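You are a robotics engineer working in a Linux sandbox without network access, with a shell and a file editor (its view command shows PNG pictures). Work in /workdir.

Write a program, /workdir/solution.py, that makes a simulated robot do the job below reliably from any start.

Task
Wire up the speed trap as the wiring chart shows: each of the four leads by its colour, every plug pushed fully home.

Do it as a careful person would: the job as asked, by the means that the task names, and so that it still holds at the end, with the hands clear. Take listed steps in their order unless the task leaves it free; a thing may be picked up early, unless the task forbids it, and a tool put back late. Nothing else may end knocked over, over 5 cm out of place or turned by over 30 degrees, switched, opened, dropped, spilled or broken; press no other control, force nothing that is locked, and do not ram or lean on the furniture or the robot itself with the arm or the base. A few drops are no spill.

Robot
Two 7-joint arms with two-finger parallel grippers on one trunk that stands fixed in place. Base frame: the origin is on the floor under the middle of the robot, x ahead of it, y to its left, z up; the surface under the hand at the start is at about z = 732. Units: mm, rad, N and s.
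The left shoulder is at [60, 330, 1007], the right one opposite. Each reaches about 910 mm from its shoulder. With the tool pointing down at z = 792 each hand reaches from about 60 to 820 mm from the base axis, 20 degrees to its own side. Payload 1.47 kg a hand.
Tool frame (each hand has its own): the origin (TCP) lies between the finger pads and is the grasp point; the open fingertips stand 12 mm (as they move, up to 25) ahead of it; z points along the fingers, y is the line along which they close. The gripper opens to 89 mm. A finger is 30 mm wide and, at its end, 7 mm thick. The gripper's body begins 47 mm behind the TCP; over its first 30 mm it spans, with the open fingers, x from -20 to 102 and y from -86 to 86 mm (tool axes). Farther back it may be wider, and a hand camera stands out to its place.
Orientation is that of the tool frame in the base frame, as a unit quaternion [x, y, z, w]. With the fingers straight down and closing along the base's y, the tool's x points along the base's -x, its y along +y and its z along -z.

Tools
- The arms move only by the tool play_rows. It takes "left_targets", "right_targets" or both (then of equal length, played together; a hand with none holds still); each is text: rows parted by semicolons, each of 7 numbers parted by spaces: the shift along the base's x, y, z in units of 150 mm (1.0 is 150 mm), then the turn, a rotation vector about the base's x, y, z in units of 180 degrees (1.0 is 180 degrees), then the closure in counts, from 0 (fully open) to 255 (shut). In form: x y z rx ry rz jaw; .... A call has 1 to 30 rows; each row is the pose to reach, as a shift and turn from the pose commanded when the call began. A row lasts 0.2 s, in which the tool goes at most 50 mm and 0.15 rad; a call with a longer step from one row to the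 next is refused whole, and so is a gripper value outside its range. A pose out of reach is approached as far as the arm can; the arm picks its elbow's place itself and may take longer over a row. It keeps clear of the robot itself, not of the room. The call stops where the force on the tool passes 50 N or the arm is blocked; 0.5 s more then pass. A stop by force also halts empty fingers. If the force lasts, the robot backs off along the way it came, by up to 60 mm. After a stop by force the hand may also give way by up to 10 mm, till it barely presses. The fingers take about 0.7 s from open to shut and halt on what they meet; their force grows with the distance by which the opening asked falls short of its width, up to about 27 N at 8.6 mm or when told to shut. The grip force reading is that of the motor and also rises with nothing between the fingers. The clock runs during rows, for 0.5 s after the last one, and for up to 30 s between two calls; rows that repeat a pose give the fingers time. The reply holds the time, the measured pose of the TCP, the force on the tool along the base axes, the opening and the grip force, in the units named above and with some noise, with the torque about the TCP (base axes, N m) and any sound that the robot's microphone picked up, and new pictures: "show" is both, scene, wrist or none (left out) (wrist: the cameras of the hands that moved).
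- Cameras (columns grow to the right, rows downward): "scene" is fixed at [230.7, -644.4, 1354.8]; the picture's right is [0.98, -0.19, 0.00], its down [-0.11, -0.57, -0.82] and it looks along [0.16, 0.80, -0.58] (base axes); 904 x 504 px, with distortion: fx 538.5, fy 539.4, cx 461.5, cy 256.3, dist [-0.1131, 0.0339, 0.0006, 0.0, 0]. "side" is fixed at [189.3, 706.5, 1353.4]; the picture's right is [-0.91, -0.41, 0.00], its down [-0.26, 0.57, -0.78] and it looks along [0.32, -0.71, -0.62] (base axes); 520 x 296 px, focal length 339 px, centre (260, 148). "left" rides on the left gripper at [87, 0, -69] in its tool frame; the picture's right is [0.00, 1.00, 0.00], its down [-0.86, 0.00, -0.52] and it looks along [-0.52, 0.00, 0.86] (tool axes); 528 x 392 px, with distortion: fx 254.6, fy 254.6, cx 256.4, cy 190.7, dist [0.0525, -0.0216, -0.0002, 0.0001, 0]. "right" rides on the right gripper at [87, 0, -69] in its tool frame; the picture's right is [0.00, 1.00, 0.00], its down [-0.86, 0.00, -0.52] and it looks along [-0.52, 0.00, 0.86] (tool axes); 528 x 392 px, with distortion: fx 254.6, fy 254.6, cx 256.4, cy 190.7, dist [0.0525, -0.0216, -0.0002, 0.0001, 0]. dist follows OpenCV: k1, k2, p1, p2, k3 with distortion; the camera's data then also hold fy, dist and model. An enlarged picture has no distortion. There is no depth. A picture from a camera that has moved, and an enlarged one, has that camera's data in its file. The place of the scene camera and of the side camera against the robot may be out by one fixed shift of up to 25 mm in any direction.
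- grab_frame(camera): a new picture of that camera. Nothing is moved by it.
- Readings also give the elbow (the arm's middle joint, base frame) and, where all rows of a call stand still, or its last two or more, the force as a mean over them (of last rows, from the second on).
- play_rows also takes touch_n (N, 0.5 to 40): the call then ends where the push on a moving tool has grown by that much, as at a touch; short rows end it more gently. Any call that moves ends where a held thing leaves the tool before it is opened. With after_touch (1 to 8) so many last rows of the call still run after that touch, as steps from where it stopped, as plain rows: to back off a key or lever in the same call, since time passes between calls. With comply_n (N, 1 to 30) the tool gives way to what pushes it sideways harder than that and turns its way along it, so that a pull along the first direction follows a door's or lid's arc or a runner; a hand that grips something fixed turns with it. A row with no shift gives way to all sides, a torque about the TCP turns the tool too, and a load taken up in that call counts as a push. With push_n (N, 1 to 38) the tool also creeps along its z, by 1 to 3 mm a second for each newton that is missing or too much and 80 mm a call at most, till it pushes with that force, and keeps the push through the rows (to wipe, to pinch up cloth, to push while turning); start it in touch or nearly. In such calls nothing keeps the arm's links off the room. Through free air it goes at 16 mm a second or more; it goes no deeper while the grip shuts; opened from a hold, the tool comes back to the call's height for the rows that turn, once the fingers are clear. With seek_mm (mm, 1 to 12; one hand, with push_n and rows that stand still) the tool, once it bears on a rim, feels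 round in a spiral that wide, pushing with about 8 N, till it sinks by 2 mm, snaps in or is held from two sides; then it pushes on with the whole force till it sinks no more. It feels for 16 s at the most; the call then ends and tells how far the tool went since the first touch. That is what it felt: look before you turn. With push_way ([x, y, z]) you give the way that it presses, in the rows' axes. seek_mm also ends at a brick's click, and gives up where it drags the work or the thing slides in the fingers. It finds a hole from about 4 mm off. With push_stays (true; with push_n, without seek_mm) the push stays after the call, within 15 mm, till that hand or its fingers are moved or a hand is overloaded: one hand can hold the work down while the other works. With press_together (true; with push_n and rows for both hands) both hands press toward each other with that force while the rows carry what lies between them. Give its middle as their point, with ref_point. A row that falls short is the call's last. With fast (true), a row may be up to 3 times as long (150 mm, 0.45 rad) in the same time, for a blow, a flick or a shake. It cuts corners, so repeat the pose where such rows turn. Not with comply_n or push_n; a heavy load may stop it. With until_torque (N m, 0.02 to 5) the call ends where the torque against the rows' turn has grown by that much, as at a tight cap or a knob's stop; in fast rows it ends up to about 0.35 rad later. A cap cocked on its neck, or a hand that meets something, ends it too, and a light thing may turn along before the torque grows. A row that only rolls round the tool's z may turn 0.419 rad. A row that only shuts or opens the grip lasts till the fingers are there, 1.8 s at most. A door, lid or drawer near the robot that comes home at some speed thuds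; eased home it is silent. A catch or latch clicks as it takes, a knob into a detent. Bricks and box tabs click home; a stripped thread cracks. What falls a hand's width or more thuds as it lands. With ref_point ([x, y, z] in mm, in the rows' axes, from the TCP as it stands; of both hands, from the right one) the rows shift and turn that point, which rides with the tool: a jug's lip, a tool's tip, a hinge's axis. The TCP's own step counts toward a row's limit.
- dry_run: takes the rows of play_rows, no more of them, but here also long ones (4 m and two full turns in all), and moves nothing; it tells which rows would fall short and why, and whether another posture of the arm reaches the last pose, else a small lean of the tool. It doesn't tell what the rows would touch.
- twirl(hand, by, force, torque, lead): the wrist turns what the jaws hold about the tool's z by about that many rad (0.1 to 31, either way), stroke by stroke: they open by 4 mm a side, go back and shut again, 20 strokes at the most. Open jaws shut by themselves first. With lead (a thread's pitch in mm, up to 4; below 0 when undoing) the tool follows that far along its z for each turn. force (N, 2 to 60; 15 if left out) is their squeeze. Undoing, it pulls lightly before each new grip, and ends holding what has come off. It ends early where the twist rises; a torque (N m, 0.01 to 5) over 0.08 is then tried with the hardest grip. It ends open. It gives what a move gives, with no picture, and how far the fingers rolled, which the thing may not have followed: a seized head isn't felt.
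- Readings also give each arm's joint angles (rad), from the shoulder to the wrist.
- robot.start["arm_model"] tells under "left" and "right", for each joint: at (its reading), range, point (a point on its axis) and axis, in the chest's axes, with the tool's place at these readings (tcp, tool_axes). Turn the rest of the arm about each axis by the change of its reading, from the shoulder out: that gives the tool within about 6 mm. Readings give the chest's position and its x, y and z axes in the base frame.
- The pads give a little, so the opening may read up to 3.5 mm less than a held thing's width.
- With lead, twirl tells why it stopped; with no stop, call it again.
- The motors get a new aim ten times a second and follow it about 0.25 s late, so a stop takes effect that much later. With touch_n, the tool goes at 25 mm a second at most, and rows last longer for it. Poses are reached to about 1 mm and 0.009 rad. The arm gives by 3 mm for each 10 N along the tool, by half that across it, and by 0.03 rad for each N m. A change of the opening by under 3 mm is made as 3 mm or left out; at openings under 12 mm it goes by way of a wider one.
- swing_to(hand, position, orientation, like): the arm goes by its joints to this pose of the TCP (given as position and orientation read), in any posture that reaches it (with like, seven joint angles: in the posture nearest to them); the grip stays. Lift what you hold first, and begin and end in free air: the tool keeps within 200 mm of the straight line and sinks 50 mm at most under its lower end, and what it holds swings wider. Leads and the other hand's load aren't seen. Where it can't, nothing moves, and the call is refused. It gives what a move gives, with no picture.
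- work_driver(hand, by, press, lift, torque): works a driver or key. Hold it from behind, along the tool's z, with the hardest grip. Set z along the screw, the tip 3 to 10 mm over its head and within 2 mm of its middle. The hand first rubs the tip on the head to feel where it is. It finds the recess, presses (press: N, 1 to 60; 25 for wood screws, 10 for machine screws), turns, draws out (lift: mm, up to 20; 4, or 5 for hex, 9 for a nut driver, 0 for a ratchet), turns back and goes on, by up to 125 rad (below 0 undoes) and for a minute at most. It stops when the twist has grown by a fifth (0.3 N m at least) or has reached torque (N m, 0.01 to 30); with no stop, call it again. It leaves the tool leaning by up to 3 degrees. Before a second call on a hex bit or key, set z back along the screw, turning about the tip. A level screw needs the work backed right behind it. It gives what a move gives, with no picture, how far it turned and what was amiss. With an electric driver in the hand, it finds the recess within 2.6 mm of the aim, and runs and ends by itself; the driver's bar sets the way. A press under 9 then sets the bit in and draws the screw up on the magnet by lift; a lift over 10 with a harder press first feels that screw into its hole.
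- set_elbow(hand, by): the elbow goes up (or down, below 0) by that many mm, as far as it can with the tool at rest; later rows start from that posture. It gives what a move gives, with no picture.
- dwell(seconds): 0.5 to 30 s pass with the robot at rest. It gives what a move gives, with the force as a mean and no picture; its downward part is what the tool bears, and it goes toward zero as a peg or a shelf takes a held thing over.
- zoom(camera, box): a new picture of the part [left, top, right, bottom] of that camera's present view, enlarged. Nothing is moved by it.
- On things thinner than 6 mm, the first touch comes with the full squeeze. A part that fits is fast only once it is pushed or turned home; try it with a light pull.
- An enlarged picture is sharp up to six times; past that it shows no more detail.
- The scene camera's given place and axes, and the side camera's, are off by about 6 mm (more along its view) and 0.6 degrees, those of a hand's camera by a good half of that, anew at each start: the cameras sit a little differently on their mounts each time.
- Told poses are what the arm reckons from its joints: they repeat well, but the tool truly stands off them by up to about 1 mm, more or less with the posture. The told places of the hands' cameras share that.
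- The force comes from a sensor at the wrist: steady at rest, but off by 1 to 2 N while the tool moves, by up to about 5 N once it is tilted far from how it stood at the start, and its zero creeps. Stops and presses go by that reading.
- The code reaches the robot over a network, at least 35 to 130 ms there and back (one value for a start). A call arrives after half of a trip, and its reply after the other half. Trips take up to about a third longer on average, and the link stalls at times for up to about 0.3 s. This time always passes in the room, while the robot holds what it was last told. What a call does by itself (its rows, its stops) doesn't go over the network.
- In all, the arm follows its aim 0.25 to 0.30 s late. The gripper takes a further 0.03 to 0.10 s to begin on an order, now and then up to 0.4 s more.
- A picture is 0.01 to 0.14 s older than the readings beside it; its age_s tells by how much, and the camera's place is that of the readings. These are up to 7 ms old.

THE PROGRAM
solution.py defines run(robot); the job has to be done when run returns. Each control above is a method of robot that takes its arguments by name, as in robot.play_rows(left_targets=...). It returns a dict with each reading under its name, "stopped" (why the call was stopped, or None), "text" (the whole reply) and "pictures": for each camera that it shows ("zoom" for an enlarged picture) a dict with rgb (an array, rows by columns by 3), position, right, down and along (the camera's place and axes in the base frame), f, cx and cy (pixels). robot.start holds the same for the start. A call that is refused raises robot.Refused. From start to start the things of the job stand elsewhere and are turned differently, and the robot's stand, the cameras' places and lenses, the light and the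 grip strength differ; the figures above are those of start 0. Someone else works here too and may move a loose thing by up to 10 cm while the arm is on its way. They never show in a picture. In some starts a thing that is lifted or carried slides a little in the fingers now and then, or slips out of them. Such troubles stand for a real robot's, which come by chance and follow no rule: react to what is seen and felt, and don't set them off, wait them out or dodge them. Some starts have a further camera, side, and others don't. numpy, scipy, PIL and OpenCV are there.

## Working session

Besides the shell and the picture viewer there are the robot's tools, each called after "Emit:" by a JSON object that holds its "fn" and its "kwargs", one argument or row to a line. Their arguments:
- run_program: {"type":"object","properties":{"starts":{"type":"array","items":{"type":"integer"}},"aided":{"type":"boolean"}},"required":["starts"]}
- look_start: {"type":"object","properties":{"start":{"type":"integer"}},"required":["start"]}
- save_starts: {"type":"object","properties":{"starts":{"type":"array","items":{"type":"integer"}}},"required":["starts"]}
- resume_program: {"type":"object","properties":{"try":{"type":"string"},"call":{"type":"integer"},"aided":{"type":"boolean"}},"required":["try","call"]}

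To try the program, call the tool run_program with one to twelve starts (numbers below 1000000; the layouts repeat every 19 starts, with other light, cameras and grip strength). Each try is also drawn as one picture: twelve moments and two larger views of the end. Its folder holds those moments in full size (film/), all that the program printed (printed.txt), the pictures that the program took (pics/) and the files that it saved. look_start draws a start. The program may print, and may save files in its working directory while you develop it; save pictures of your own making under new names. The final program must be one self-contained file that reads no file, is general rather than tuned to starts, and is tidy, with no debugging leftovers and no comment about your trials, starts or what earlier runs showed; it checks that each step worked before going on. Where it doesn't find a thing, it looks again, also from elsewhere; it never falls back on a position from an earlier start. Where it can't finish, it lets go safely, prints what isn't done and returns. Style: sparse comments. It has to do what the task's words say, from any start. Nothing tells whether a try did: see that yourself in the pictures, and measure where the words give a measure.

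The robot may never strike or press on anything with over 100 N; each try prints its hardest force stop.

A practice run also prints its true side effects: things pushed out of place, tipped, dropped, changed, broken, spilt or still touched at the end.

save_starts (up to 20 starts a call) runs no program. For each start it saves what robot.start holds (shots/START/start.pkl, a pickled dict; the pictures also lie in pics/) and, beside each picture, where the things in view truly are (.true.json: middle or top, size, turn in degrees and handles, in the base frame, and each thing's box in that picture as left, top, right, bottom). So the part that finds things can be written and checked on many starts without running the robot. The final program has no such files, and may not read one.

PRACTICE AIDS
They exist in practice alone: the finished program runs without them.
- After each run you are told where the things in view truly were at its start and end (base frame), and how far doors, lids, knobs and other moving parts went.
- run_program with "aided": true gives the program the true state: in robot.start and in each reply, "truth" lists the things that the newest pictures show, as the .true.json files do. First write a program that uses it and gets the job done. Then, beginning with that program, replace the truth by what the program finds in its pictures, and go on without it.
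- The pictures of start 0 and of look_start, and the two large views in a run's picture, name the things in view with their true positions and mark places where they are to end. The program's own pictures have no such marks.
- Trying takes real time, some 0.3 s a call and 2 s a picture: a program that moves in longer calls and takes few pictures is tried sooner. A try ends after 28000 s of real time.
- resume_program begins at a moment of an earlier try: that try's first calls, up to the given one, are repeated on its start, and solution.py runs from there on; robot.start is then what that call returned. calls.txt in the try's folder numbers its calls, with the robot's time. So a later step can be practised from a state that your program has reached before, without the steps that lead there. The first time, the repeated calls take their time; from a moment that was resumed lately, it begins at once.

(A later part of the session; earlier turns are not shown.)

```bash
cd /workdir && sed -n 420,900p solution.py
```

```text
    sights = name_rings([View(picture, fix=hand.fix) for picture in hand.socket_pictures], panel)
    numbers = [number for sight in sights for number in sight[1]]
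    if len(numbers) < 14 or len(sights) < 4 or len(set(numbers)) < 6:
        return False
    # The usual sizes of the hand's errors, the frame's shift and yaw, and the sockets' offsets.
    sizes = np.r_[3, 3, 5, [0.005] * 3, [0.0015] * 7, 50, 50, 50, 0.5, [0.4] * HOLES.size]

    def unpack(x):
        fix, shift, yaw, offsets = np.split(x * sizes, [13, 16, 17])
        frame = Frame(panel.origin + shift, panel.yaw + yaw[0])
        return fix, frame, HOLES + offsets.reshape(-1, 3)

    def misses(x):
        fix, frame, sockets = unpack(x)
        rows = []
        for picture, seen, rays in sights:
            view = View(picture, frame, fix)
            c = (sockets[seen] - view.at) @ view.axes
            rows.append(c - rays * (c * rays).sum(1, keepdims=True))
        return np.vstack(rows)

    def residuals(x):
        fix, frame, _ = unpack(x)
        m = misses(x).ravel() / 0.25
        height = frame.local(hand.pose(fix)[0])[2] - TOUCHING
        return np.r_[m / (1 + (m / 3) ** 2) ** 0.25, x, on_table * height / 0.15]

    x = least_squares(residuals, np.zeros(len(sizes))).x
    if np.median(np.linalg.norm(misses(x), axis=1)) > slack:
        return False
    hand.fix, hand.frame, sockets = unpack(x)
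    hand.sockets = dict(zip(SOCKETS, sockets))
    return True


def calibrate(hand, panel):
    """Looks at the sockets from several sides, and from further ones if need be."""
    s = hand.side
    middle = 40 if s > 0 else -170
    looks = [(0, 230, 0, 0.6), (70 * s, 190, 0, 0.8), (-70 * s, 200, 0.55 * s, 0.55), (-140 * s, 210, 0, 0.6),
             (0, 230, 0, 0.15), (40 * s, 200, -0.4 * s, 0.55)]
    spare = [(-60, 190, 0, 0.9), (60, 190, 0.3 * s, 0.9), (0, 260, -0.2 * s, 0.9), (-100 * s, 190, 0.3 * s, 0.7)]
    for batch, slack in ((looks, 0.35), (spare, 1.5)):
        for along, distance, yaw, tilt in batch:
            hand.go(*aim(panel.base([0, middle + along, SOCKET_HEIGHT]), distance,
                         rz(panel.yaw + yaw) @ ry(-tilt) @ DOWN), hold=2, opening=89)
            hand.socket_pictures.append(hand.look().picture)
        if adjust(hand, panel, slack):
            return
    raise Trouble(f"the {hand.name} camera doesn't find the sockets")


COLOURS = ("black", "red", "blue", "yellow")
LAYERS = COLOURS + ("metal", "dark")
PIN = {"black": 10.0, "red": 10.0, "blue": 14.0, "yellow": 14.0}
CABLE = {"black": 270.0, "red": 270.0, "blue": 432.0, "yellow": 416.0}
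BODY, RADIUS, TAIL = 28.0, 6.0, 38.0  # lengths count back from the plug's shoulder
CABLE_RADIUS = 2.0

# The units as boxes in their frame: x from, x to, y from, y to, top.
UNITS = np.array([[0, 100, 124, 192, 71], [0, 122, -107, 107, 96], [0, 72, -356, -125, 67],
                  [8, 64, -352, -130, 118]], float)
FIELD = (-300, 0, -560, 250)
CELL = 2.0
LEVELS = np.arange(2.0, 72.0, 3.0)


def excess(image, width, hidden=None):
    """How far each pixel stands above its surroundings, for things narrower than width pixels."""
    shrink = max(1, int(width / 17))
    disc = cv2.getStructuringElement(cv2.MORPH_ELLIPSE, (int(width / shrink) | 1,) * 2)
    small = cv2.GaussianBlur(image, (0, 0), 0.7 * shrink)[::shrink, ::shrink]
    if hidden is not None:
        hidden = hidden[::shrink, ::shrink]
        floor = np.where(hidden, -9, cv2.erode(np.where(hidden, 9, small).astype(np.float32), disc))
    else:
        floor = cv2.erode(small, disc)
    return image - cv2.resize(cv2.dilate(floor.astype(np.float32), disc), image.shape[::-1])


def colour_scores(view, distance):
    """How much each pixel looks like a lead of each colour or a pin, and how dark it is; NaN where it is hidden."""
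    mm = view.f[0] / distance
    fingers = view.fingers()
    units = fingers | view.shade([corners((x0 - 1, x1), (y0, y1), (0, top)) for x0, x1, y0, y1, top in UNITS])
    logs = np.log(cv2.GaussianBlur(view.rgb.astype(np.float32), (0, 0), 0.6) + 10)
    neutral = (np.ptp(logs, axis=2) < 0.25) & ~units
    if neutral.sum() > 1000:
        logs -= np.median(logs[neutral] - logs[neutral].mean(1, keepdims=True), axis=0)
    r, g, b = logs.transpose(2, 0, 1)
    red = ramp(r - g, 0.25, 0.65) * ramp(r - 2 * g + b, 0.1, 0.35)
    yellow = ramp(g - b - 1.2 * (r - g), 0.04, 0.12 + 0.35 * ramp(-g, -5.5, -5.3)) * ramp(r - b, 0.1, 0.25)
    glare = cv2.morphologyEx(yellow, cv2.MORPH_CLOSE, np.ones((int(8 * mm) | 1,) * 2, np.uint8))
    yellow = np.where(view.rgb[..., :2].min(2) > 243, glare, yellow)
    blue = ramp(excess(b - r, 24 * mm), 0.1, 0.45) * ramp(b - r, 0.2, 0.55) * ramp(g - r, 0.03, 0.18)
    dark, chroma = -logs.max(2), np.ptp(logs, axis=2)
    contact = cv2.GaussianBlur(np.maximum(np.maximum(red, yellow), blue), (0, 0), 3 * mm)
    black = ramp(0.8 * excess(dark, 24 * mm, units) + 0.7 * excess(dark, 9 * mm, units) - 0.5 * contact, 0.15, 0.55)
    black *= 1 - ramp(chroma, 0.18, 0.35)
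    metal = ramp(excess(logs.min(2), 10 * mm, units), 0.08, 0.35) * (1 - ramp(chroma, 0.25, 0.5))
    scores = np.dstack([black, red, blue, yellow, metal, dark]).astype(np.float32)
    scores[fingers] = np.nan
    scores[units, 0] = scores[units, 4] = scores[units, 5] = np.nan
    return scores


class Plug:
    """A plug by its shoulder (where the pin begins) and the way that the pin points."""

    def __init__(self, colour, shoulder, way, score=0.0):
        self.colour, self.shoulder, self.way, self.score = colour, np.array(shoulder, float), unit(way), score

    def point(self, s):
        return self.shoulder + np.multiply.outer(s, self.way)

    def outline(self, eye):
        """Points on the silhouette as seen from eye, and their outward normals."""
        sight = unit(self.point(-13.0) - eye)
        across = unit(np.cross(self.way, sight))
        away = np.cross(across, self.way)
        body, taper = np.linspace(-BODY + 2, -2, 9), np.linspace(-TAIL + 1.5, -BODY - 2.5, 4)
        radii = np.r_[np.full(9, RADIUS), np.interp(taper, [-TAIL, -BODY], [2.9, 4.4])]
        middle = self.point(np.r_[body, taper])
        points = [middle + side * radii[:, None] * across for side in (1, -1)]
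        normals = [np.tile(side * across, (13, 1)) for side in (1, -1)]
        forward = unit(self.way - sight * (self.way @ sight))
        lean = np.sign(self.way @ sight) * np.sign(away @ sight)
        for s, end, offsets in ((-0.2, 1, (-4.6, -3.8, 3.8, 4.6)), (-BODY + 0.2, -1, (-5.1, 5.1))):
            y = np.array(offsets)[:, None]
            rim = y * across - end * lean * np.sqrt(5.8 ** 2 - y ** 2) * away
            tangent = np.cross(self.way, rim)
            normal = unit(np.cross(tangent, sight))
            points.append(self.point(s) + rim)
            normals.append(normal * np.sign(normal @ forward * end)[:, None])
        return np.vstack(points), np.vstack(normals)


class Seen:
    """Several views of the place around middle, with their colour scores."""

    def __init__(self, views, middle):
        self.views = views
        self.scores = [colour_scores(v, (middle - v.at) @ v.axes[:, 2]) for v in views]
        self.layers = [dict(zip(LAYERS, cv2.split(s))) for s in self.scores]

    def volume(self):
        """Colour scores of the cells over the table (level, x, y, colour), as all views that see them agree."""
        shape = int((FIELD[1] - FIELD[0]) / CELL), int((FIELD[3] - FIELD[2]) / CELL)
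        total = np.zeros((len(LEVELS), *shape, 4), np.float32)
        count = np.zeros_like(total)
        for view, score in zip(self.views, self.scores):
            valid = np.isfinite(score[..., :4]).astype(np.float32)
            score = np.nan_to_num(score[..., :4])
            evidence = np.log(np.maximum(score, 0.3 * score[..., 1:].max(-1, keepdims=True)) + 0.03) * valid
            lens = np.array([[view.f[0], 0, view.centre[0]], [0, view.f[1], view.centre[1]], [0, 0, 1]])
            for i, z in enumerate(LEVELS):
                plane = lens @ view.axes.T @ np.c_[Y * CELL, X * CELL, [FIELD[0], FIELD[2], z] - view.at]
                for into, image in ((total, evidence), (count, valid)):
                    into[i] += cv2.warpPerspective(image, plane, shape[::-1],
                                                   flags=cv2.INTER_LINEAR | cv2.WARP_INVERSE_MAP)
        return np.exp(total / np.maximum(count, 0.1)) * ramp(count, 1.0, 2.0)

    def mean(self, layer, shoulders, ways, stations):
        """A layer's mean over the views at stations (along, across) of plugs at these poses."""
        values = []
        for view, layers in zip(self.views, self.layers):
            across = unit(np.cross(ways, shoulders - view.at))
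            points = (shoulders[:, None] + stations[None, :, :1] * ways[:, None]
                      + stations[None, :, 1:] * across[:, None])
            values.append(view.sample(layers[layer], points, np.nan))
        known = np.isfinite(values)
        return np.where(known, values, 0).sum(0) / np.maximum(known.sum(0), 1)

    def likeness(self, colour, shoulders, ways):
        """How well plugs at these poses match the pictures: about 1 for a clear match."""
        stations = np.array([(s, y) for s in (-3, -8, -13, -18, -23) for y in (-4.2, 0, 4.2)]
                            + [(-29, -2), (-29, 2), (-33, 0), (-36, 0), (-41, 0)]
                            + [(s, y) for s in (-3, -10, -17, -24) for y in (-8.2, 8.2)]
                            + [(s, y) for s in (-32, -36) for y in (-6.2, 6.2)]
                            + [(s, y) for s in (5, 8) for y in (-4.5, 0, 4.5)])
        weights = np.r_[[0.65 / 15] * 15, [0.35 / 5] * 5, [-0.45 / 8] * 8, [-0.2 / 4] * 4, [-0.35 / 6] * 6]
        score = self.mean(colour, shoulders, ways, stations) @ weights
        if colour == "black":
            pin = np.array([(3.0, 0), (5, 0), (7.5, 0), (-3, 0), (13, 0)])
            score += self.mean("metal", shoulders, ways, pin) @ [0.13, 0.13, 0.13, -0.1, -0.1]
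        return score

    def refine(self, plug, level=None):
        """Fits a plug to its edges in the views; level, if given, is the height at which it lies."""
        steps = np.linspace(-1, 1, 41)
        layer = "dark" if plug.colour == "black" else plug.colour  # shadows blur the black score's edges
        for span in (3.0, 3.0, 1.8, 1.2):
            rows, targets, weights = [], [], []
            side = unit(np.cross(UP, plug.way))
            lift = np.cross(plug.way, side)
            middle = plug.point(-13.0)
            for view, layers in zip(self.views, self.layers):
                points, normals = plug.outline(view.at)
                profile = view.sample(layers[layer],
                                      points[:, None] + span * steps[None, :, None] * normals[:, None], np.nan)
                known = np.isfinite(profile).all(1)
                fall = -ndi.gaussian_filter1d(np.nan_to_num(profile), 10 * 0.6 / span, axis=1, order=1) * 20 / span
                best = (fall * (1 - 0.3 * steps ** 2)).argmax(1)
                strength = fall[np.arange(len(best)), best] * known * (best > 0) * (best < 40)
                arm = (points - middle) @ plug.way
                rows.append(np.c_[normals, arm * (normals @ side), arm * (normals @ lift)])
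                targets.append(span * steps[best])
                weights.append(ramp(strength, 0.08, 0.3))
            rows, targets, weights = np.vstack(rows), np.concatenate(targets), np.concatenate(weights)
            rows = np.c_[rows, np.ones(len(rows))]
            prior = np.diag([0.05, 0.05, 0.3 if level is None else 5.0, 1.0, 4.0, 2.0])
            wish = prior @ [0, 0, 0 if level is None else level - middle[2], 0, -plug.way[2], 0]
            w = weights
            for _ in range(4):
                x = np.linalg.lstsq(np.vstack([rows * w[:, None], prior]), np.r_[targets * w, wish], rcond=None)[0]
                w = weights / np.hypot(1, (targets - rows @ x) / 0.4)
            way = unit(plug.way + x[3] * side + x[4] * lift)
            plug = Plug(plug.colour, middle + x[:3] + 13 * way, way)
        plug.score = float(self.likeness(plug.colour, plug.shoulder[None], plug.way[None])[0])
        return plug

    def search(self, colour, around, spread, yaws, heights=(0.0,), slopes=(0.0,), step=2.0):
        """The best matching plug with its middle near a point."""
        grid = np.arange(-spread, spread + 0.1, step)
        x, y, z, yaw, slope = (a.ravel() for a in np.meshgrid(grid, grid, heights, yaws, slopes))
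        ways = unit(np.c_[np.cos(yaw), np.sin(yaw), slope])
        shoulders = around + np.c_[x, y, z] + 13 * ways
        scores = np.concatenate([self.likeness(colour, shoulders[i:i + 20000], ways[i:i + 20000])
                                 for i in range(0, len(ways), 20000)])
        best = (scores - 0.1 * abs(slope)).argmax()
        return Plug(colour, shoulders[best], ways[best], float(scores[best]))

    def settle(self, plug):
        """A roughly placed plug, placed well."""
        middle = plug.point(-13.0)
        heights = np.unique(np.maximum(np.array([-4, -2, 0, 2]), RADIUS - 2 - middle[2]))
        slopes = (0, -0.4, -0.8, 0.35) if middle[2] > 7.5 else (0,)
        yaws = heading(plug.way) + np.radians([-8, -4, 0, 4, 8])
        plug = self.search(plug.colour, middle, 2, yaws, heights, slopes, step=1)
        refined = self.refine(plug)
        if refined.score < plug.score * (0.55 if plug.colour == "black" else 0.88):
            return plug
        refined.score = max(refined.score, plug.score)
        return refined


def cell_points(level, i, j):
    return np.stack([FIELD[0] + i * CELL, FIELD[2] + j * CELL, LEVELS[level]], -1)


def find_plugs(seen, volume, colour):
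    """Plug-shaped things of a colour, best first."""
    thick = ndi.gaussian_filter(volume, (1.0, 2.0, 2.0), mode="nearest") * (1 - 0.002 * LEVELS[:, None, None])
    flat = thick.max(0)
    peaks = np.argwhere((flat == ndi.maximum_filter(flat, 7)) & (flat > 0.2))
    plugs = []
    for i, j in sorted(peaks, key=lambda p: -flat[tuple(p)])[:14]:
        around = cell_points(thick[:, i, j].argmax(), i, j)
        around[2] = max(around[2], RADIUS)
        plug = seen.search(colour, around, 9, np.radians(np.arange(0, 360, 12)), step=3)
        if plug.score > 0.25:
            plugs.append(seen.settle(plug))
    kept = []
    for plug in sorted(plugs, key=lambda p: -p.score):
        if plug.score > 0.4 and all(np.linalg.norm(plug.point(-13.0) - p.point(-13.0)) > 11.5 for p in kept):
            kept.append(plug)
    return kept


def run_lengths(points):
    return np.r_[0, np.cumsum(np.linalg.norm(np.diff(points, axis=0), axis=1))]


class Tracer:
    """Cheapest ways along the cells of one colour."""

    def __init__(self, volume):
        self.volume = volume
        self.flat = ndi.gaussian_filter(volume.max(0), 0.6)
        cost = 1 + 14 * (1 - ramp(self.flat, 0.05, 0.8)) ** 2
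        index = np.arange(cost.size).reshape(cost.shape)
        pairs = [(index[:-1], index[1:], 1), (index[:, :-1], index[:, 1:], 1),
                 (index[:-1, :-1], index[1:, 1:], 1.414), (index[:-1, 1:], index[1:, :-1], 1.414)]
        a, b = (np.concatenate([p[k].ravel() for p in pairs]) for k in (0, 1))
        length = np.concatenate([np.full(p[0].size, p[2] * CELL) for p in pairs])
        self.graph = coo_matrix((length * (cost.flat[a] + cost.flat[b]) / 2, (a, b)), (cost.size,) * 2).tocsr()
        self.trees = {}

    def node(self, point):
        x, y, _ = point
        cell = np.round([(x - FIELD[0]) / CELL, (y - FIELD[2]) / CELL]).astype(int)
        return np.ravel_multi_index(cell, self.flat.shape, mode="clip")

    def trace(self, start, end=None):
        """Points every 3 mm along the cable from start to end (or as far as it shows), and how clear each is."""
        first = self.node(start)
        if first not in self.trees:
            self.trees[first] = dijkstra(self.graph, False, first, return_predecessors=True)
        cost, before = self.trees[first]
        if end is None:
            gain = np.zeros(cost.size)
            for n in np.argsort(cost)[1:np.count_nonzero(cost < 1200)]:
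                gain[n] = gain[before[n]] + self.flat.flat[n] - 0.35
            nodes = [int(gain.argmax())]
        else:
            nodes = [self.node(end)]
        while before[nodes[-1]] >= 0:
            nodes.append(before[nodes[-1]])
        i, j = np.unravel_index(nodes[::-1], self.flat.shape)
        column = self.volume[:, i, j].T - 0.002 * LEVELS
        jump = 0.24 * np.subtract.outer(*[np.arange(len(LEVELS))] * 2) ** 2
        value, back = -0.01 * (LEVELS - start[2]) ** 2, []
        for here in column:
            options = value[None] - jump
            back.append(options.argmax(1))
            value = options.max(1) + here
        levels = [int(value.argmax())]
        for b in back[:0:-1]:
            levels.append(b[levels[-1]])
        points = cell_points(np.array(levels[::-1]), i, j)
        points = ndi.gaussian_filter1d(points, 1.5, axis=0, mode="nearest")
        run = run_lengths(points)
        at = np.linspace(0, run[-1], max(2, int(round(run[-1] / 3)) + 1))
        return np.stack([np.interp(at, run, p) for p in points.T], -1), np.interp(at, run, self.flat[i, j])


class Lead:
    """A lead's cable, from the first of its plugs to the second; None stands for a plug that isn't seen.

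    The first homed plugs are in their sockets.
    """

    def __init__(self, colour, plugs, tracer, homed):
        self.colour, self.plugs, self.homed = colour, list(plugs), homed
        first, second = plugs
        self.cable, clear = tracer.trace(first.point(-TAIL), second and second.point(-TAIL))
        surplus = run_lengths(self.cable)[-1] - CABLE[colour]
        if second:
            surplus = max(surplus, -45)  # a trace skips the loop where a cable crosses itself
        leaving = [unit(c[min(5, len(c) - 1)] - c[0]) @ -p.way
                   for p, c in zip(plugs, (self.cable, self.cable[::-1])) if p]
        self.score = (sum(min(p.score, 1.0) if p else 0.3 for p in plugs) + 2 * ramp(clear, 0.1, 0.5).mean()
                      - max(0, abs(surplus) - (12 if second else 45)) / 60
                      - sum(ramp(-np.array(leaving), -0.7, 0.3)))

    def cable_from(self, k):
        return self.cable[::-1] if k else self.cable

    def guess(self):
        """Where the unseen plug may be: beyond the last of the cable that shows."""
        way = unit(self.cable[-1] - self.cable[max(-8, -len(self.cable))] + 1e-3 * Y)
        return Plug(self.colour, at_height(self.cable[-1] + TAIL * way, RADIUS), way * [1, 1, 0] + 1e-3 * Y)

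    def balls(self, without=None, skip=12):
        """The lead as balls (x, y, z, radius); without: a plug to leave out with so many cable points."""
        cable = self.cable if without is None else self.cable_from(without)[skip:]
        balls = [np.c_[cable, np.full(len(cable), CABLE_RADIUS)]]
        for k, plug in enumerate(self.plugs):
            if plug and k != without:
                s = np.array([-36, -32, -28, -22, -18, -13, -8, -4, 3, 6, PIN[self.colour] - 2])
                balls.append(np.c_[plug.point(s), [3, 4, 4.5] + [RADIUS] * 5 + [2.5] * 3])
        return np.vstack(balls)


def find_lead(seen, volume, colour, home=()):
    """The best lead of a colour, given those of its plugs that are known to be in their sockets."""
    tracer = Tracer(volume)
    if len(home) == 2:
        return Lead(colour, home, tracer, len(home))
    loose = [p for p in find_plugs(seen, volume, colour)
             if all(np.linalg.norm(p.point(-13.0) - h.point(-13.0)) > 15 for h in home)][:6]
    firsts = list(home) or loose[:4]
    pairs = [(a, b) for k, a in enumerate(firsts) for b in (loose if home else loose[k + 1:])]
    leads = [Lead(colour, pair, tracer, len(home)) for pair in pairs]
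    for first in firsts[:2]:
        leads.append(Lead(colour, (first, None), tracer, len(home)))
        cable = leads[-1].cable
        end = np.searchsorted(run_lengths(cable), CABLE[colour] - 5)
        if run_lengths(cable)[-1] > CABLE[colour] - 25:
            way = unit((cable[end - 1] - cable[end - 8]) * [1, 1, 0])
            around = at_height(cable[end - 1] + 30 * way, max(RADIUS, cable[end - 1, 2]))
            yaws = heading(way) + np.radians(np.arange(-40, 41, 10))
            second = seen.settle(seen.search(colour, around, 18, yaws, step=3))
            if second.score > 0.4:
                leads.append(Lead(colour, (first, second), tracer, len(home)))
    return max(leads, key=lambda lead: lead.score, default=None)


GRIP_BACK = 23.0  # from the TCP to the held plug's shoulder
GRIP_DEPTH = 19.5  # from the TCP to the held plug's axis
GRIP_OPENING = 20.0
KEEP_IN = (-255, -5, -465, 200)  # where on the table a lead may be slid to
SHIFTS = np.array([length * rz(angle)[:, 0] for length in (15, 28, 42, 58, 75, 95, 120)
                   for angle in np.radians(np.arange(0, 360, 15))])
LENGTHS = np.linalg.norm(SHIFTS, axis=1)
NOTHING = np.array([[1e3, 0, 0, 0]])
SHOULDER = np.array([60.0, 330.0])
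SPAN = (230.0, 715.0)  # how near to its shoulder and how far from it a hand can work on the table

# A way to move a plug to a better place: lifted, or (with no opening) slid under the shut fingertips.
Shift = namedtuple("Shift", "cost hand at axes opening path")


def gripper_points(opening):
    """Points all over the gripper's outside, in the tool frame."""
    tip, half, knuckle = tips(opening), opening / 2, 53 + 0.38 * opening
    slices = [(t, -16, 16, half + thick) for t, thick in ((0, 7), (11, 7), (13, 13), (29, 13), (45, 15))]
    slices += [(t, -18, 18, np.interp(t, [45, 66], [half + 15, knuckle])) for t in (52, 59, 66)]
    slices += [(73, -20, 35, knuckle), (85, -20, 35, knuckle), (97, -20, 35, 52), (107, -55, 35, 35), (88, 35, 102, 25)]
    return np.vstack([corners(np.linspace(x0, x1, 3), np.linspace(-y, y, 5), [tip - t]) for t, x0, x1, y in slices])


def unit_room(at, axes, opening):
    """The gap between the gripper and the units, for one or many places of the TCP."""
    points = np.asarray(at)[..., None, None, :] + (gripper_points(opening) @ axes.T)[:, None]
    low, high = np.c_[UNITS[:, [0, 2]], np.full(len(UNITS), -100)], UNITS[:, [1, 3, 4]]
    return box_gap(np.maximum(low - points, points - high)).min((-1, -2))


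def box_gap(outside):
    return np.linalg.norm(np.maximum(outside, 0), axis=-1) + np.minimum(outside.max(-1), 0)


def finger_room(at, axes, opening, balls):
    """The gap between balls and fingers that come straight down, for one or many places of the TCP."""
    p = (balls[..., :3] - np.asarray(at)[..., None, :]) @ axes
    above = tips(opening) - p[..., 2]
    outer = opening / 2 + np.interp(above, [11, 13, 45, 66], [7, 13, 15, 53])
    return (box_gap(np.stack([abs(p[..., 0]) - 16, abs(p[..., 1]) - outer, -above], -1)) - balls[..., 3]).min(-1)


def arm_room(hand, at):
    """How far places lie inside the span of a hand."""
    radius = np.linalg.norm(hand.frame.base(at)[..., :2] - SHOULDER * [1, hand.side], axis=-1)
    return np.minimum(radius - SPAN[0], SPAN[1] - radius)


def twist(hand, yaw):
    """A heading as a turn of the hand toward its own side."""
    return (hand.side * yaw + 1.0) % (2 * np.pi) - 1.0


def along_line(hand, way, least):
    """The upright tool axes that lie along a line, with the hand's twist at least that."""
    return rz(hand.side * ((hand.side * heading(way) - least) % np.pi + least)) @ DOWN


def grip_pose(plug, pitch=0.0):
    """The tool pose that grips a plug from above."""
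    axes = rz(heading(plug.way)) @ ry(-pitch) @ DOWN
    return plug.point(-13.0) + axes @ [GRIP_BACK - 13, 0, -GRIP_DEPTH], axes


def press_pose(point, upright):
    """A tool pose whose shut fingertips press on a cable there, or None if the units leave no room."""
    for lean, aside in ((0, 0), (0, -6), (0.1, -6)):
        axes = ry(-lean) @ upright
        at = at_height(point, 3.0) + aside * X - TIPS * axes[:, 2]
        if unit_room(at, axes, 0) > 3:
            return at, axes
    return None


def behind_loop(at, socket, loops):
    """Whether a finished loop stands between places and the socket, so that the cable would hook it."""
    at = np.asarray(at)[..., None, :]
    return ((abs(loops[:, 0] - at[..., 0]) < 8) & ((loops[:, 1] - at[..., 1]) * (loops[:, 1] - socket[1]) < 0)).any(-1)


def inside_bounds(points):
    return ((points[..., 0] > KEEP_IN[0]) & (points[..., 0] < KEEP_IN[1])
            & (points[..., 1] > KEEP_IN[2]) & (points[..., 1] < KEEP_IN[3]))


class End:
    """A loose plug of a lead, its socket and what is in its way."""

    def __init__(self, lead, k, socket, leads, hands):
        self.lead, self.socket, self.hands = lead, socket, hands
        self.seen = lead.plugs[k] is not None
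        self.plug = lead.plugs[k] or lead.guess()
```

```bash
cd /workdir && sed -n 900,1455p solution.py
```

```text
        self.plug = lead.plugs[k] or lead.guess()
        self.cable = lead.cable_from(k)
        self.hole = HOLES[list(SOCKETS).index(socket)]
        self.at, self.axes = grip_pose(self.plug)
        self.way, self.side = -self.axes[:, 0], self.axes[:, 1]
        self.takers = [h for h in hands if twist(h, heading(self.way)) <= np.pi + 0.05]
        others = [other for other in leads if other is not lead]
        self.near = np.vstack([other.balls() for other in others] + [lead.balls(k), NOTHING])
        self.balls = np.vstack([other.balls() for other in others] + [lead.balls(k, 45), NOTHING])
        self.fixed = np.vstack([other.balls() for other in others if other.homed == 2] + [NOTHING])
        self.loops = np.vstack([other.cable for other in others if other.homed == 2 and CABLE[other.colour] < 300]
                               + [NOTHING[:, :3]])
        offset = self.balls[:, :3] - self.plug.shoulder
        crossing = (abs(offset @ self.way + 20) < 32) & (abs(offset @ self.side) < 3 + self.balls[:, 3])
        above = self.balls[:, 2] - self.plug.point(-13.0)[2]
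        self.under, self.over, self.arch = (ndi.maximum_filter1d(crossing & (low < above) & (above <= high), 21)
                                            for low, high in ((-99, 1), (1, 12), (12, 99)))

    def rooms(self, at, balls):
        """The room to spare for taking the plug with the TCP there: to units, reach, other leads and loops."""
        span = np.max([np.minimum(arm_room(h, at), arm_room(h, self.hole) + 60) for h in self.takers], axis=0)
        return np.array([unit_room(at, self.axes, GRIP_OPENING) - 3, 0.7 * span,
                         finger_room(at, self.axes, GRIP_OPENING, balls) - 1.5,
                         np.where(behind_loop(at, self.hole, self.loops), -10, 99)])

    def ready(self):
        return self.seen and self.rooms(self.at, self.near).min() > 0

    def folds(self):
        """Whether plugging this end in first would fold the lead back over itself."""
        inward = np.sign(self.cable[-1, 1] - self.cable[0, 1])
        return not self.lead.homed and inward * (self.hole[1] - self.at[1]) > 150

    def tangent(self, i):
        return unit((self.cable[i - 3] - self.cable[i + 3]) * [1, 1, 0])

    def outlook(self, moved, lifted, urge, cleared=False):
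        """The cost of the plug's place after each of these moves; with urge, bolder moves are cheaper."""
        balls = np.tile(self.balls, (len(moved), 1, 1))
        balls[:, self.over, :3] += np.outer(moved @ self.side, self.side)[:, None]
        if not lifted:
            balls[:, self.under & ~self.over, :3] += moved[:, None]
        balls[..., 3] -= 50 * cleared
        middles = self.plug.point(-13.0) + moved
        return (3 * np.maximum(12 - self.rooms(self.at + moved, balls), 0).sum(0)
                + 1e3 * ~inside_bounds(middles + 24 * self.way) + 0.25 * np.maximum(-190 - middles[:, 0], 0)
                + 0.04 * urge * np.linalg.norm(middles[:, :2] - [-130, self.hole[1]], axis=1)
                + np.maximum(12 * min(urge, 4) - np.linalg.norm(moved, axis=1), 0))

    def tether(self, i, tangent):
        """The shifts of cable point i that neither tug at a homed plug nor push the lead off the table."""
        places, far, along = self.cable[i] + SHIFTS, self.cable[-1], SHIFTS @ tangent
        if self.lead.homed:
            free = np.linalg.norm(places - far, axis=1) < CABLE[self.lead.colour] - 3 * i - 20
        else:
            free = inside_bounds(far + np.outer(0.7 * np.minimum(along, 0) - 45, tangent)) | (along > -8)
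        return free & inside_bounds(places)

    def lifts(self, urge):
        """Ways to take the plug, or the cable near it, and lay it down elsewhere."""
        outlook = self.outlook(SHIFTS, True, urge) + 0.08 * LENGTHS + 12 * self.arch.any()
        holds = [(self.plug.point(-back), self.way, 0, GRIP_OPENING, 4 + 0.2 * abs(back - 15))
                 for back in (-4.0, 4.0, 13.0, 23.0, 32.0) if self.seen]
        holds += [(self.cable[i], self.tangent(i), i, 14.0, 7 + 0.3 * i)
                  for i in (5, 9, 14, 20) if i < len(self.cable) - 4]
        tall = self.balls[(self.balls[:, 2] > 5.5) | (self.balls[:, 3] != CABLE_RADIUS)]
        for point, tangent, i, opening, cost in holds:
            at = at_height(point, max(point[2], RADIUS) + GRIP_DEPTH)
            places = at_height(at, RADIUS + GRIP_DEPTH) + SHIFTS
            for hand in self.hands:
                axes = along_line(hand, tangent, -0.35)
                free = finger_room(at, axes, opening, self.balls)
                perched = i == 0 and finger_room(at, axes, opening, tall) > 1
                if unit_room(at, axes, opening) < 3 or arm_room(hand, at) < 0 or not (free > 1 or perched):
                    continue
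                fine = (self.tether(i, tangent) & (unit_room(places, axes, opening) > 4) & (arm_room(hand, places) > 0)
                        & (finger_room(places, axes, opening, self.balls) > 2))
                costs = outlook + cost + 1e3 * ~fine + (2 * max(4 - free, 0) if free > 1 else 22)
                n = costs.argmin()
                yield Shift(costs[n], hand, at, axes, opening, [places[n] - at])

    def slides(self, urge):
        """Ways to press on the cable with shut fingertips and slide the plug along."""
        low = self.balls[:, 2] < 13
        high = np.vstack([self.balls[~low], NOTHING])
        for i in (4, 7, 11, 15, 20, 26, 33, 41, 50, 60, 72):
            if i > len(self.cable) - 5 or self.cable[i, 2] > 24:
                continue
            tangent = self.tangent(i)
            along, across = SHIFTS @ tangent, SHIFTS @ np.cross(UP, tangent)
            slack = ramp(i, 15, 40)
            forward = np.minimum(along, 0) + np.maximum(along, 0) * (1 - slack) - (np.hypot(across, 70) - 70) * slack
            sideways = across * np.interp(i, [8, 25, 45], [1.0, 0.7, 0])
            moved = np.outer(forward, self.way) + np.outer(sideways, self.side)

            # What the plug sweeps sideways is shoved on a little further and left there.
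            swept = self.plug.point(-13.0) + moved[:, None] * np.linspace(0.15, 1, 8)[:, None]
            offset = self.balls[:, :3] - swept[:, :, None]
            shoved = ((abs(offset @ self.way + 6) < 24) & (abs(offset @ self.side) < 6 + self.balls[:, 3])).any(1)
            movable = low & ~self.under & ~self.over
            shoved &= movable & (abs(sideways) > 10)[:, None]
            costs = (self.outlook(moved, False, urge, ndi.maximum_filter1d(shoved, 13, axis=1) & movable)
                     + 0.12 * LENGTHS + 0.15 * i + 0.1 * np.maximum(along, 0) + 20 * shoved.any(1)
                     + 1e3 * ~self.tether(i, tangent))
            for hand in self.hands:
                for extra, line in ((0, X), (2, np.cross(UP, tangent)), (5, tangent)):
                    pose = press_pose(self.cable[i], along_line(hand, line, -0.8))
                    if pose is None or finger_room(*pose, 0, high) < 1:
                        continue
                    at, axes = pose
                    extra += 4 * np.clip(3 - finger_room(at, axes, 0, self.balls), 0, 8)
                    for n in np.argsort(costs)[:12]:
                        path = [SHIFTS[n] + 25 * np.sign(sideways[n]) * self.side] * int(shoved[n].any()) + [SHIFTS[n]]
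                        places = at + np.vstack([np.outer(np.linspace(0, 1, 12), p) for p in path])
                        if (inside_bounds(places[11]) and arm_room(hand, places).min() > 0
                                and unit_room(places, axes, 0).min() > 3
                                and finger_room(places, axes, 0, high).min() > -3):
                            tugs = finger_room(places, axes, 0, self.fixed).min() < 0
                            yield Shift(costs[n] + extra + 40 * tugs, hand, at, axes, 0, path)
                            break


WIRING = {"black": ("battery OUT", "timer POWER"), "red": ("timer COIL", "trap COIL"),
          "yellow": ("timer START", "trap GATE A"), "blue": ("timer STOP", "trap GATE B")}
COLOUR_OF = {socket: colour for colour, pair in WIRING.items() for socket in pair}
# From the short loops outward, so that no loose plug ends up under a finished lead.
STAGE = {"battery OUT": 0, "timer POWER": 0, "trap COIL": 1, "timer COIL": 1,
         "trap GATE A": 2, "trap GATE B": 2, "timer STOP": 3, "timer START": 4}
HOVER = 165.0  # TCP height at which the fingers clear the units
CARRY = 85.0
SNAG = 5.0  # a push of so many newtons on a hand that moves through the air means that a cable is caught
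HELD = np.array([GRIP_BACK, 0, -GRIP_DEPTH])  # from the TCP to the shoulder of a plug held toward its socket
PARKED = (0.2, -0.77, -0.43, 2.47, -0.3, 1.4, -2.8)  # joint angles with the elbow up and room to turn either way
PROBES = ((0, 0), (0, -3), (0, 3), (3, 0), (-3, 0), (0, -6), (3, -3), (-3, -3), (3, 4), (-3, 4))  # aside and up
MOST_EFFORT = 16  # shifts and setbacks for one plug before it is given up
# Camera places for a survey: how far back from the units, and how far out to the side.
VANTAGES = (((290, 10), (150, 90), (60, -20)), ((240, 70), (180, -20), (80, 60)), ((270, -20), (200, 110), (110, 20)))


class Blocked(Trouble):
    """A plug can't be taken where it lies."""


def camera_pose(place, target, row):
    """The tool pose whose camera stands at place and has the target in that row of its picture."""
    sight = target - place
    axes = (rx(np.arctan2(sight[1], np.hypot(sight[0], sight[2])))
            @ ry(0.544 + np.arctan((row - 191) / 255) - np.arctan2(sight[0], -sight[2])) @ DOWN)
    return aim(target, np.linalg.norm(sight), axes, row)


def in_socket(socket):
    return Plug(COLOUR_OF[socket], [0, SOCKETS[socket], SOCKET_HEIGHT], X, 1.0)


def pin_showing(seen, socket):
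    """How far a plug stands out of its socket, by the step at the back of its body; None if there is no plug."""
    plug = in_socket(socket)
    stations = np.array([(-BODY + s, y) for s in (1.2, 3, -1.2, -3) for y in (-5, 5)]
                        + [(-BODY + s, y) for s in (4, 9) for y in (-4.8, 4.8, -7.3, 7.3)])
    weights = np.r_[[1 / 4] * 4, [-1 / 4] * 4, [1 / 4, 1 / 4, -1 / 4, -1 / 4] * 2]
    out, aside = (a.ravel() for a in np.meshgrid(np.arange(-2, 15, 0.25), np.arange(-3.5, 3.6, 0.5)))
    shoulders = plug.shoulder + np.c_[-out, aside, 0 * out]
    scores = seen.mean(plug.colour, shoulders, np.tile(X, (len(out), 1)), stations) @ weights
    edge = scores > 0.97 * scores.max()
    return out[edge].mean() if scores.max() > 0.8 else None


class Bench:
    """The two hands and what is known of the leads."""

    def __init__(self, robot):
        self.robot = robot
        self.hands = [Hand(robot, "left"), Hand(robot, "right")]
        self.leads = {}
        self.home = set()
        self.blocked = set()
        self.setbacks = dict.fromkeys(STAGE, 0)
        self.shifted = {socket: [] for socket in STAGE}
        self.put_back = None

    def park(self, *hands):
        """Takes hands up and aside, and undoes the drift of their elbows."""
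        poses = {h: (h.frame.local([320, h.side * 440, 1020]), h.frame.axes.T @ rz(0.4 * h.side) @ DOWN)
                 for h in hands or self.hands}
        away = {h: pose for h, pose in poses.items() if np.linalg.norm(pose[0] - h.at) > 10}
        if away:
            move(away)
        for hand, (at, axes) in poses.items():
            for offset in (0 * X, 30 * UP, 30 * X):
                if abs(hand.joints - PARKED).max() < 0.5 or hand.swing(at + offset, axes, PARKED):
                    break

    def approach(self, hand, at, axes, opening):
        for _ in range(2):
            if angle_between(axes, hand.axes) > 2.4:
                hand.go(axes=rz(1.5 * hand.side) @ hand.axes)
        hand.reach(at, axes, hold=1, opening=opening)

    def find_units(self):
        rough = rough_panel([View(h.lens) for h in self.hands])
        for x, y in ((330, 200), (400, 130), (300, 280)):
            if rough is None:
                move({h: (np.array([x, h.side * y, 1080]), ry(-0.2) @ DOWN) for h in self.hands}, hold=2, opening=89)
                rough = rough_panel([h.look() for h in self.hands])
        if rough is None:
            raise Trouble("the timer isn't seen")
        for hand, other in (self.hands, self.hands[::-1]):
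            self.park(other)
            calibrate(hand, rough)
        self.survey()
        for hand in self.hands:
            self.park()
            self.feel_table(hand)

    def feel_table(self, hand):
        """Touches the table where it is bare, to tie the camera's heights to the fingertips."""
        places = corners(np.arange(-220, -70, 10), np.arange(-330, 160, 10), [TIPS])
        balls = np.vstack([lead.balls() for lead in self.leads.values()] + [NOTHING])
        room = np.min([finger_room(places, DOWN, GRIP_OPENING, balls), arm_room(hand, places)], axis=0)
        at = places[np.argmax(np.minimum(room, 25) - 0.01 * abs(places[:, 1] + 80 - 110 * hand.side))]
        hand.go(at + 80 * UP, DOWN, hold=1, opening=GRIP_OPENING)
        hand.go(at + 14 * UP, DOWN, step=25, hold=1)
        touched = hand.go(at - 8 * UP, DOWN, step=2, touch_n=2.5)["stopped"]
        if touched and abs(hand.at[2] - TOUCHING) < 6:
            adjust(hand, hand.frame, 1.5, on_table=True)
        hand.go(at + 175 * UP)

    def survey(self, vantage=0):
        """Finds all leads anew."""
        views = []
        for back, aside in VANTAGES[vantage % len(VANTAGES)]:
            goals = {}
            for hand in self.hands:
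                y = -150 + hand.side * 150
                goals[hand] = camera_pose(np.array([-back, y + hand.side * aside, 345]), np.array([-140, y, 0]), 120)
            move(goals, hold=2, opening=89)
            views += [hand.zoom([76, 0, 436, 270]) for hand in self.hands]
        seen = Seen(views, np.array([-140, -150, 0]))
        for socket in STAGE:
            plug = in_socket(socket)
            likeness = seen.likeness(plug.colour, plug.shoulder[None], X[None])[0]
            if likeness < 0.15:
                self.home.discard(socket)
            elif likeness > 0.5:
                self.home.add(socket)
        volume = seen.volume()
        leads = {c: find_lead(seen, volume[..., k], c, [in_socket(s) for s in WIRING[c] if s in self.home])
                 for k, c in enumerate(COLOURS)}
        self.leads = {c: lead for c, lead in leads.items() if lead}

    def look_for_leads(self, vantage):
        """Surveys the table, and does so again from elsewhere if a plug isn't seen."""
        for k in range(len(VANTAGES)):
            self.survey(vantage + k)
            if len(self.leads) == len(COLOURS) and all(all(lead.plugs) for lead in self.leads.values()):
                return
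            if k and len(self.leads) == len(COLOURS):
                return

    def end_for(self, socket):
        """The loose end that is to go into a socket, or None if its lead isn't seen."""
        lead = self.leads.get(COLOUR_OF[socket])
        if lead is None:
            return None
        side = 1 if WIRING[lead.colour][0] == socket else -1
        k = 1 if lead.homed else int(side * (lead.cable[-1, 1] - lead.cable[0, 1]) > 0)
        return End(lead, k, socket, self.leads.values(), self.hands)

    def hand_for(self, end):
        """A hand that can take the plug to its socket, or None."""
        over = at_height(end.at, HOVER)
        for hand in sorted(end.takers, key=lambda h: -twist(h, heading(end.way))):
            halfway = rz(hand.side * twist(hand, heading(end.way)) / 2) @ DOWN
            poses = [(over, halfway), (over, end.axes), (end.at, end.axes), (end.hole - HELD, DOWN)]
            if arm_room(hand, end.at) > 0 and hand.can_reach(poses):
                return hand
        return None

    def close_look(self, hand, end):
        """The plug, measured again from close by; the hand ends over it."""
        middle = end.plug.point(-13.0)
        side = end.side * (1 if end.side[:2] @ (np.array([-120, -100]) - middle[:2]) > 0 else -1)
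        self.approach(hand, at_height(end.at, HOVER) + 75 * side, end.axes, GRIP_OPENING)
        views = [hand.zoom_on(middle, 3.5)]
        hand.reach(at_height(end.at, max(CARRY, end.at[2] + 45)), end.axes, hold=2)
        views.append(hand.zoom_on(middle, 3))
        seen = Seen(views, middle)
        colour, yaws = end.plug.colour, heading(end.way) + np.radians(np.arange(-9, 10, 3))
        plug = seen.settle(seen.search(colour, middle, 4, yaws, slopes=[end.plug.way[2]], step=1))
        if plug.score < (0.45 if colour == "black" else 0.7):
            raise Trouble(f"the {colour} plug isn't where it was")
        if RADIUS < plug.point(-13.0)[2] < 10 and abs(plug.way[2]) < 0.13:
            return seen.refine(plug, level=RADIUS)
        return plug

    def grasp(self, hand, at, axes, slack):
        """Comes down to a grip, no more than slack short of it, and shuts the fingers."""
        lying = at[2] < TIPS + 3.5
        hand.reach(at + 14 * UP, axes, step=25, hold=1)
        hand.go(at_height(at, TIPS - 4) if lying else at, axes, step=2, touch_n=2.5)
        if hand.at[2] > max(at[2], TIPS + 0.5) + slack:
            raise Blocked("something lies under the fingers")
        if lying:
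            hand.go(hand.at + 0.5 * UP)
        hand.tare()
        self.put_back = hand.at, hand.axes
        hand.go(hold=3, opening=0)

    def pick(self, hand, end):
        plug = self.close_look(hand, end)
        pitch = np.arcsin(plug.way[2])
        at, axes = grip_pose(plug, pitch if abs(pitch) > 0.13 else 0.0)
        if unit_room(at, axes, GRIP_OPENING) < 2:
            raise Blocked("the plug is too near the units")
        self.grasp(hand, at, axes, 2.0)
        if hand.opening > 13:
            raise Blocked("the fingers caught more than the plug")
        self.check_grip(hand)

    def check_grip(self, hand):
        if not 10.5 < hand.opening < 13.5:
            raise Trouble("the plug isn't between the fingers")

    def carry(self, hand, at, axes, hold=0):
        stopped = hand.go(at, axes, step=10, spin=0.1, hold=hold, touch_n=SNAG)["stopped"]
        self.check_grip(hand)
        if stopped:
            raise Blocked("the cable is caught")
        hand.expect(at, axes)

    def bring(self, hand, socket):
        """Carries the held plug to its socket and feels its pin into the hole; tells whether it has snapped in."""
        rim = hand.sockets[socket] - HELD - PIN[COLOUR_OF[socket]] * X + UP  # a push makes the hand sag
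        self.carry(hand, at_height(hand.at, CARRY), hand.axes)
        self.carry(hand, at_height(rim - 21 * X, CARRY), DOWN)
        for y, z in PROBES:
            self.carry(hand, rim + [-6, y, z], DOWN, hold=2)
            hand.tare()
            hand.go(rim + [12, y, z], DOWN, step=1.5, touch_n=2.5)
            met = hand.at[0]
            snapped = self.press(hand, socket, 8.5)
            if snapped or hand.at[0] > met + 2:
                return snapped
            hand.relax()
            hand.go(hand.at - 8 * X, step=4)
        raise Trouble("the pin doesn't find the hole")

    def press(self, hand, socket, most):
        """Pushes the held plug straight on, up to that force, giving way sideways; tells whether it snapped in."""
        for _ in range(18):
            if hand.force[0] < -most or hand.at[0] > hand.sockets[socket][0] - 17:
                break
            if heard_snap(hand.go(hand.at + np.r_[2.0, np.clip(0.7 * GIVE * hand.force, -1, 1)[1:]])):
                return True
        return False

    def seat(self, hand, socket, snapped=False):
        """Pushes the held plug home and lets go of it, or else draws it out again."""
        snapped = snapped or self.press(hand, socket, 26)
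        if snapped:
            hand.go(hand.at + np.clip(0.4 * (hand.force[0] + 15), 0, 4) * X)
        hand.relax()
        if not snapped:
            hand.go(hand.at - 24 * X, step=4)
            raise Trouble("the plug didn't go home")
        self.home.add(socket)
        hand.go(hold=2, opening=GRIP_OPENING)
        hand.go(hand.at + 30 * UP - 3 * X, step=10)

    def lay_down(self, hand):
        at, axes = self.put_back
        if np.linalg.norm(hand.at - at) > 10:
            hand.go(at_height(hand.at, CARRY), step=10, touch_n=SNAG)
            caught = hand.go(at_height(at, CARRY), axes, step=10, spin=0.1, touch_n=SNAG)["stopped"]
            hand.go(at_height(hand.at, at[2]) if caught else at, step=5, touch_n=3)
        hand.relax()
        hand.go(hold=2, opening=max(hand.opening + 8, 14))

    def let_go(self, hand):
        """Lays down what the hand holds, and lifts the hand clear without taking a cable along."""
        if hand.jaw == counts(0) and hand.opening > 0.8:
            self.lay_down(hand)
        for _ in range(4):
            if hand.at[2] > 170 or not hand.go(at_height(hand.at, 180), step=10, touch_n=SNAG - 1)["stopped"]:
                return
            toward = unit(hand.force * [1, 1, 0]) * 12
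            hand.go(at_height(hand.at + toward, max(hand.at[2] - 30, TIPS + 12)), step=5, touch_n=SNAG)
            hand.go(hold=2, opening=max(hand.opening + 6, 16))
        hand.go(at_height(hand.at, 180), step=10)

    def plug_in(self, hand, end):
        try:
            self.pick(hand, end)
            if np.linalg.norm(hand.at + HELD + 6 * X - hand.sockets[end.socket]) < 8:
                self.put_back = np.array([-110, hand.at[1], TIPS + 1]), DOWN
                self.seat(hand, end.socket)
            else:
                self.seat(hand, end.socket, self.bring(hand, end.socket))
        finally:
            self.let_go(hand)

    def reseat(self, hand, socket, gap):
        """Grips a plug that stands out of its socket and pushes it home."""
        at = hand.sockets[socket] - HELD - gap * X
        self.park()
        self.approach(hand, at_height(at, HOVER), DOWN, GRIP_OPENING)
        try:
            self.grasp(hand, at, DOWN, 2.0)
            self.check_grip(hand)
            self.home.discard(socket)
            self.put_back = np.array([-110, at[1], TIPS + 1]), DOWN
            self.seat(hand, socket)
        finally:
            self.let_go(hand)

    def free(self, end):
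        """Moves a plug to a place where it can be gripped."""
        tried = self.shifted[end.socket]
        urge = self.setbacks[end.socket] + max(len(tried) - 1, 0)

        def cost(new):
            alike = [old for old in tried[-3:] if bool(old.opening) == bool(new.opening)]
            return new.cost + sum(5 + 12 * (np.linalg.norm(old.at - new.at) < 12) for old in alike)

        for shift in sorted([*end.lifts(urge), *end.slides(urge)], key=cost)[:12]:
            places = [at_height(shift.at, HOVER), shift.at] + [shift.at + step for step in shift.path]
            if shift.cost < 1e3 and shift.hand.can_reach([(place, shift.axes) for place in places]):
                tried.append(shift)
                self.blocked.discard(end.socket)
                self.approach(shift.hand, places[0], shift.axes, shift.opening)
                try:
                    return self.lift(shift) if shift.opening else self.drag(shift)
                finally:
                    self.let_go(shift.hand)
        raise Trouble(f"there is no way to free the {end.plug.colour} plug")

    def lift(self, shift):
        hand = shift.hand
        self.grasp(hand, shift.at, shift.axes, 4.5)
        if not 0.8 < hand.opening < shift.opening - 6.5:
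            raise Trouble("the fingers didn't close on the lead")
        self.put_back = shift.at + shift.path[0], shift.axes

    def drag(self, shift):
        hand, at, axes = shift.hand, shift.at, shift.axes
        hand.reach(at + 22 * UP, axes, step=30, hold=1)
        hand.tare()
        hand.go(at - 6 * UP, axes, step=1.5, touch_n=2.5)
        if hand.at[2] > at[2] + 6:
            raise Trouble("the fingertips didn't land on the cable")
        for step in shift.path:
            if hand.go(at_height(at + step, hand.at[2]), axes, step=5, push_n=4, touch_n=2 * SNAG, hold=1)["stopped"]:
                hand.relax()
                raise Trouble("the cable is caught")

    def effort(self, socket):
        return self.setbacks[socket] + len(self.shifted[socket])

    def open_sockets(self):
        return [s for s in STAGE if s not in self.home and self.effort(s) < MOST_EFFORT]

    def choose(self):
        """The next end to see to, and the hand that can plug it in (None if it has to be freed first)."""
        ends = [end for end in map(self.end_for, self.open_sockets()) if end]
        if not ends:
            for socket in self.open_sockets():
                self.setbacks[socket] += MOST_EFFORT // 2
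            raise Trouble("no loose lead is seen")
        rank = {end: STAGE[end.socket] + self.effort(end.socket) // 6 + 0.5 * end.folds() for end in ends}
        ends = sorted((e for e in ends if rank[e] == min(rank.values())), key=lambda e: self.effort(e.socket))
        for end in ends:
            if end.ready() and end.socket not in self.blocked:
                hand = self.hand_for(end)
                if hand:
                    return end, hand
                self.setbacks[end.socket] += 1
        return ends[0], None

    def step(self):
        """Plugs one end in, or makes room for that."""
        self.park()
        end, hand = self.choose()
        try:
            if hand:
                self.plug_in(hand, end)
            else:
                self.free(end)
        except (Trouble, self.robot.Refused) as trouble:
            self.setbacks[end.socket] += 1
            if hand and (isinstance(trouble, Blocked) or self.setbacks[end.socket] % 2 == 0):
                self.blocked.add(end.socket)
            raise

    def plug_all(self):
        vantage = 0
        for _ in range(len(STAGE) * MOST_EFFORT):
            if not self.open_sockets():
                break
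            self.look_for_leads(vantage)
            try:
                self.step()
            except (Trouble, self.robot.Refused) as trouble:
                print(f"Trying again: {trouble}.")
                vantage += 1
            else:
                vantage = 0

    def gaps(self):
        """How far each plug stands out of its socket as seen from above, and the hand that saw it."""
        gaps = {}
        for hand, groups in zip(self.hands, (((158, 84), (0, -42)), ((-240, -320), (-84, -165)))):
            self.park()
            for group in groups:
                hand.go(np.array([45, np.mean(group), 185]), DOWN, hold=2, opening=89)
                for socket in (s for s in STAGE if SOCKETS[s] in group):
                    back = in_socket(socket).point(-BODY)
                    view = hand.zoom_on(back, 4)
                    gaps[socket] = pin_showing(Seen([view], back), socket), hand
        return gaps

    def wire_up(self):
        """Does the job; returns the sockets that have no plug fully home in them."""
        self.find_units()
        for rounds_left in (2, 1, 0):
            self.plug_all()
            faults = {s: (gap, hand) for s, (gap, hand) in self.gaps().items() if gap is None or gap > 2.5}
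            if not faults or not rounds_left:
                return list(faults)
            for socket, (gap, hand) in faults.items():
                try:
                    if gap is None:
                        self.home.discard(socket)
                    else:
                        self.reseat(hand, socket, gap)
                except (Trouble, self.robot.Refused) as trouble:
                    print(f"Trying again: {trouble}.")


def run(robot):
    bench = Bench(robot)
    try:
        undone = bench.wire_up()
    except (Trouble, robot.Refused) as trouble:
        print(f"Giving up: {trouble}.")
        undone = [socket for socket in STAGE if socket not in bench.home]
    try:
        for hand in bench.hands:
            bench.let_go(hand)
        bench.park()
    except robot.Refused as refusal:
        print(f"Not done: the hands aren't parked ({refusal}).")
    for socket in undone:
        print(f"Not done: the {COLOUR_OF[socket]} plug isn't home in {socket}.")
    if not undone:
        print("All four leads are plugged in.")
```

```bash
cd /workdir && cat > endsheet.py <<'E'
import sys,glob,cv2,numpy as np
rows=[]
for r in sys.argv[2:]:
    fs=sorted(glob.glob(f'runs/{r}/pics/*_zoom.png'))[-8:]
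    ims=[cv2.resize(cv2.imread(f),(240,178),interpolation=cv2.INTER_AREA) for f in fs]
    row=np.hstack(ims)
    cv2.putText(row,r,(4,14),0,0.5,(0,255,255),1)
    rows.append(row)
cv2.imwrite(sys.argv[1],np.vstack(rows))
E
python endsheet.py ends_a.png 027_start637800 028_start117585 028_start52525 028_start741800
cat runs/028_start52525/printed.txt; awk '{print $4}' runs/028_start52525/calls.txt | sort | uniq -c; ls runs/028_start52525/film; sed -n 1,3p runs/028_start52525/calls.txt; grep -v "play_rows$\|zoom$\|grab_frame$\|dry_run$\|swing_to$" runs/028_start52525/calls.txt | head
```

```text
Trying again: the cable is caught.
Trying again: the plug didn't go home.
Trying again: the cable is caught.
All four leads are plugged in.
     18 dry_run
     12 grab_frame
    425 play_rows
      4 swing_to
    140 zoom
00_0s.png
01_23s.png
02_72s.png
03_113s.png
04_168s.png
05_218s.png
06_322s.png
07_408s.png
08_572s.png
09_712s.png
10_938s.png
11_1015s.png
1 3.1 s play_rows
2 5.1 s play_rows
3 5.1 s grab_frame
```

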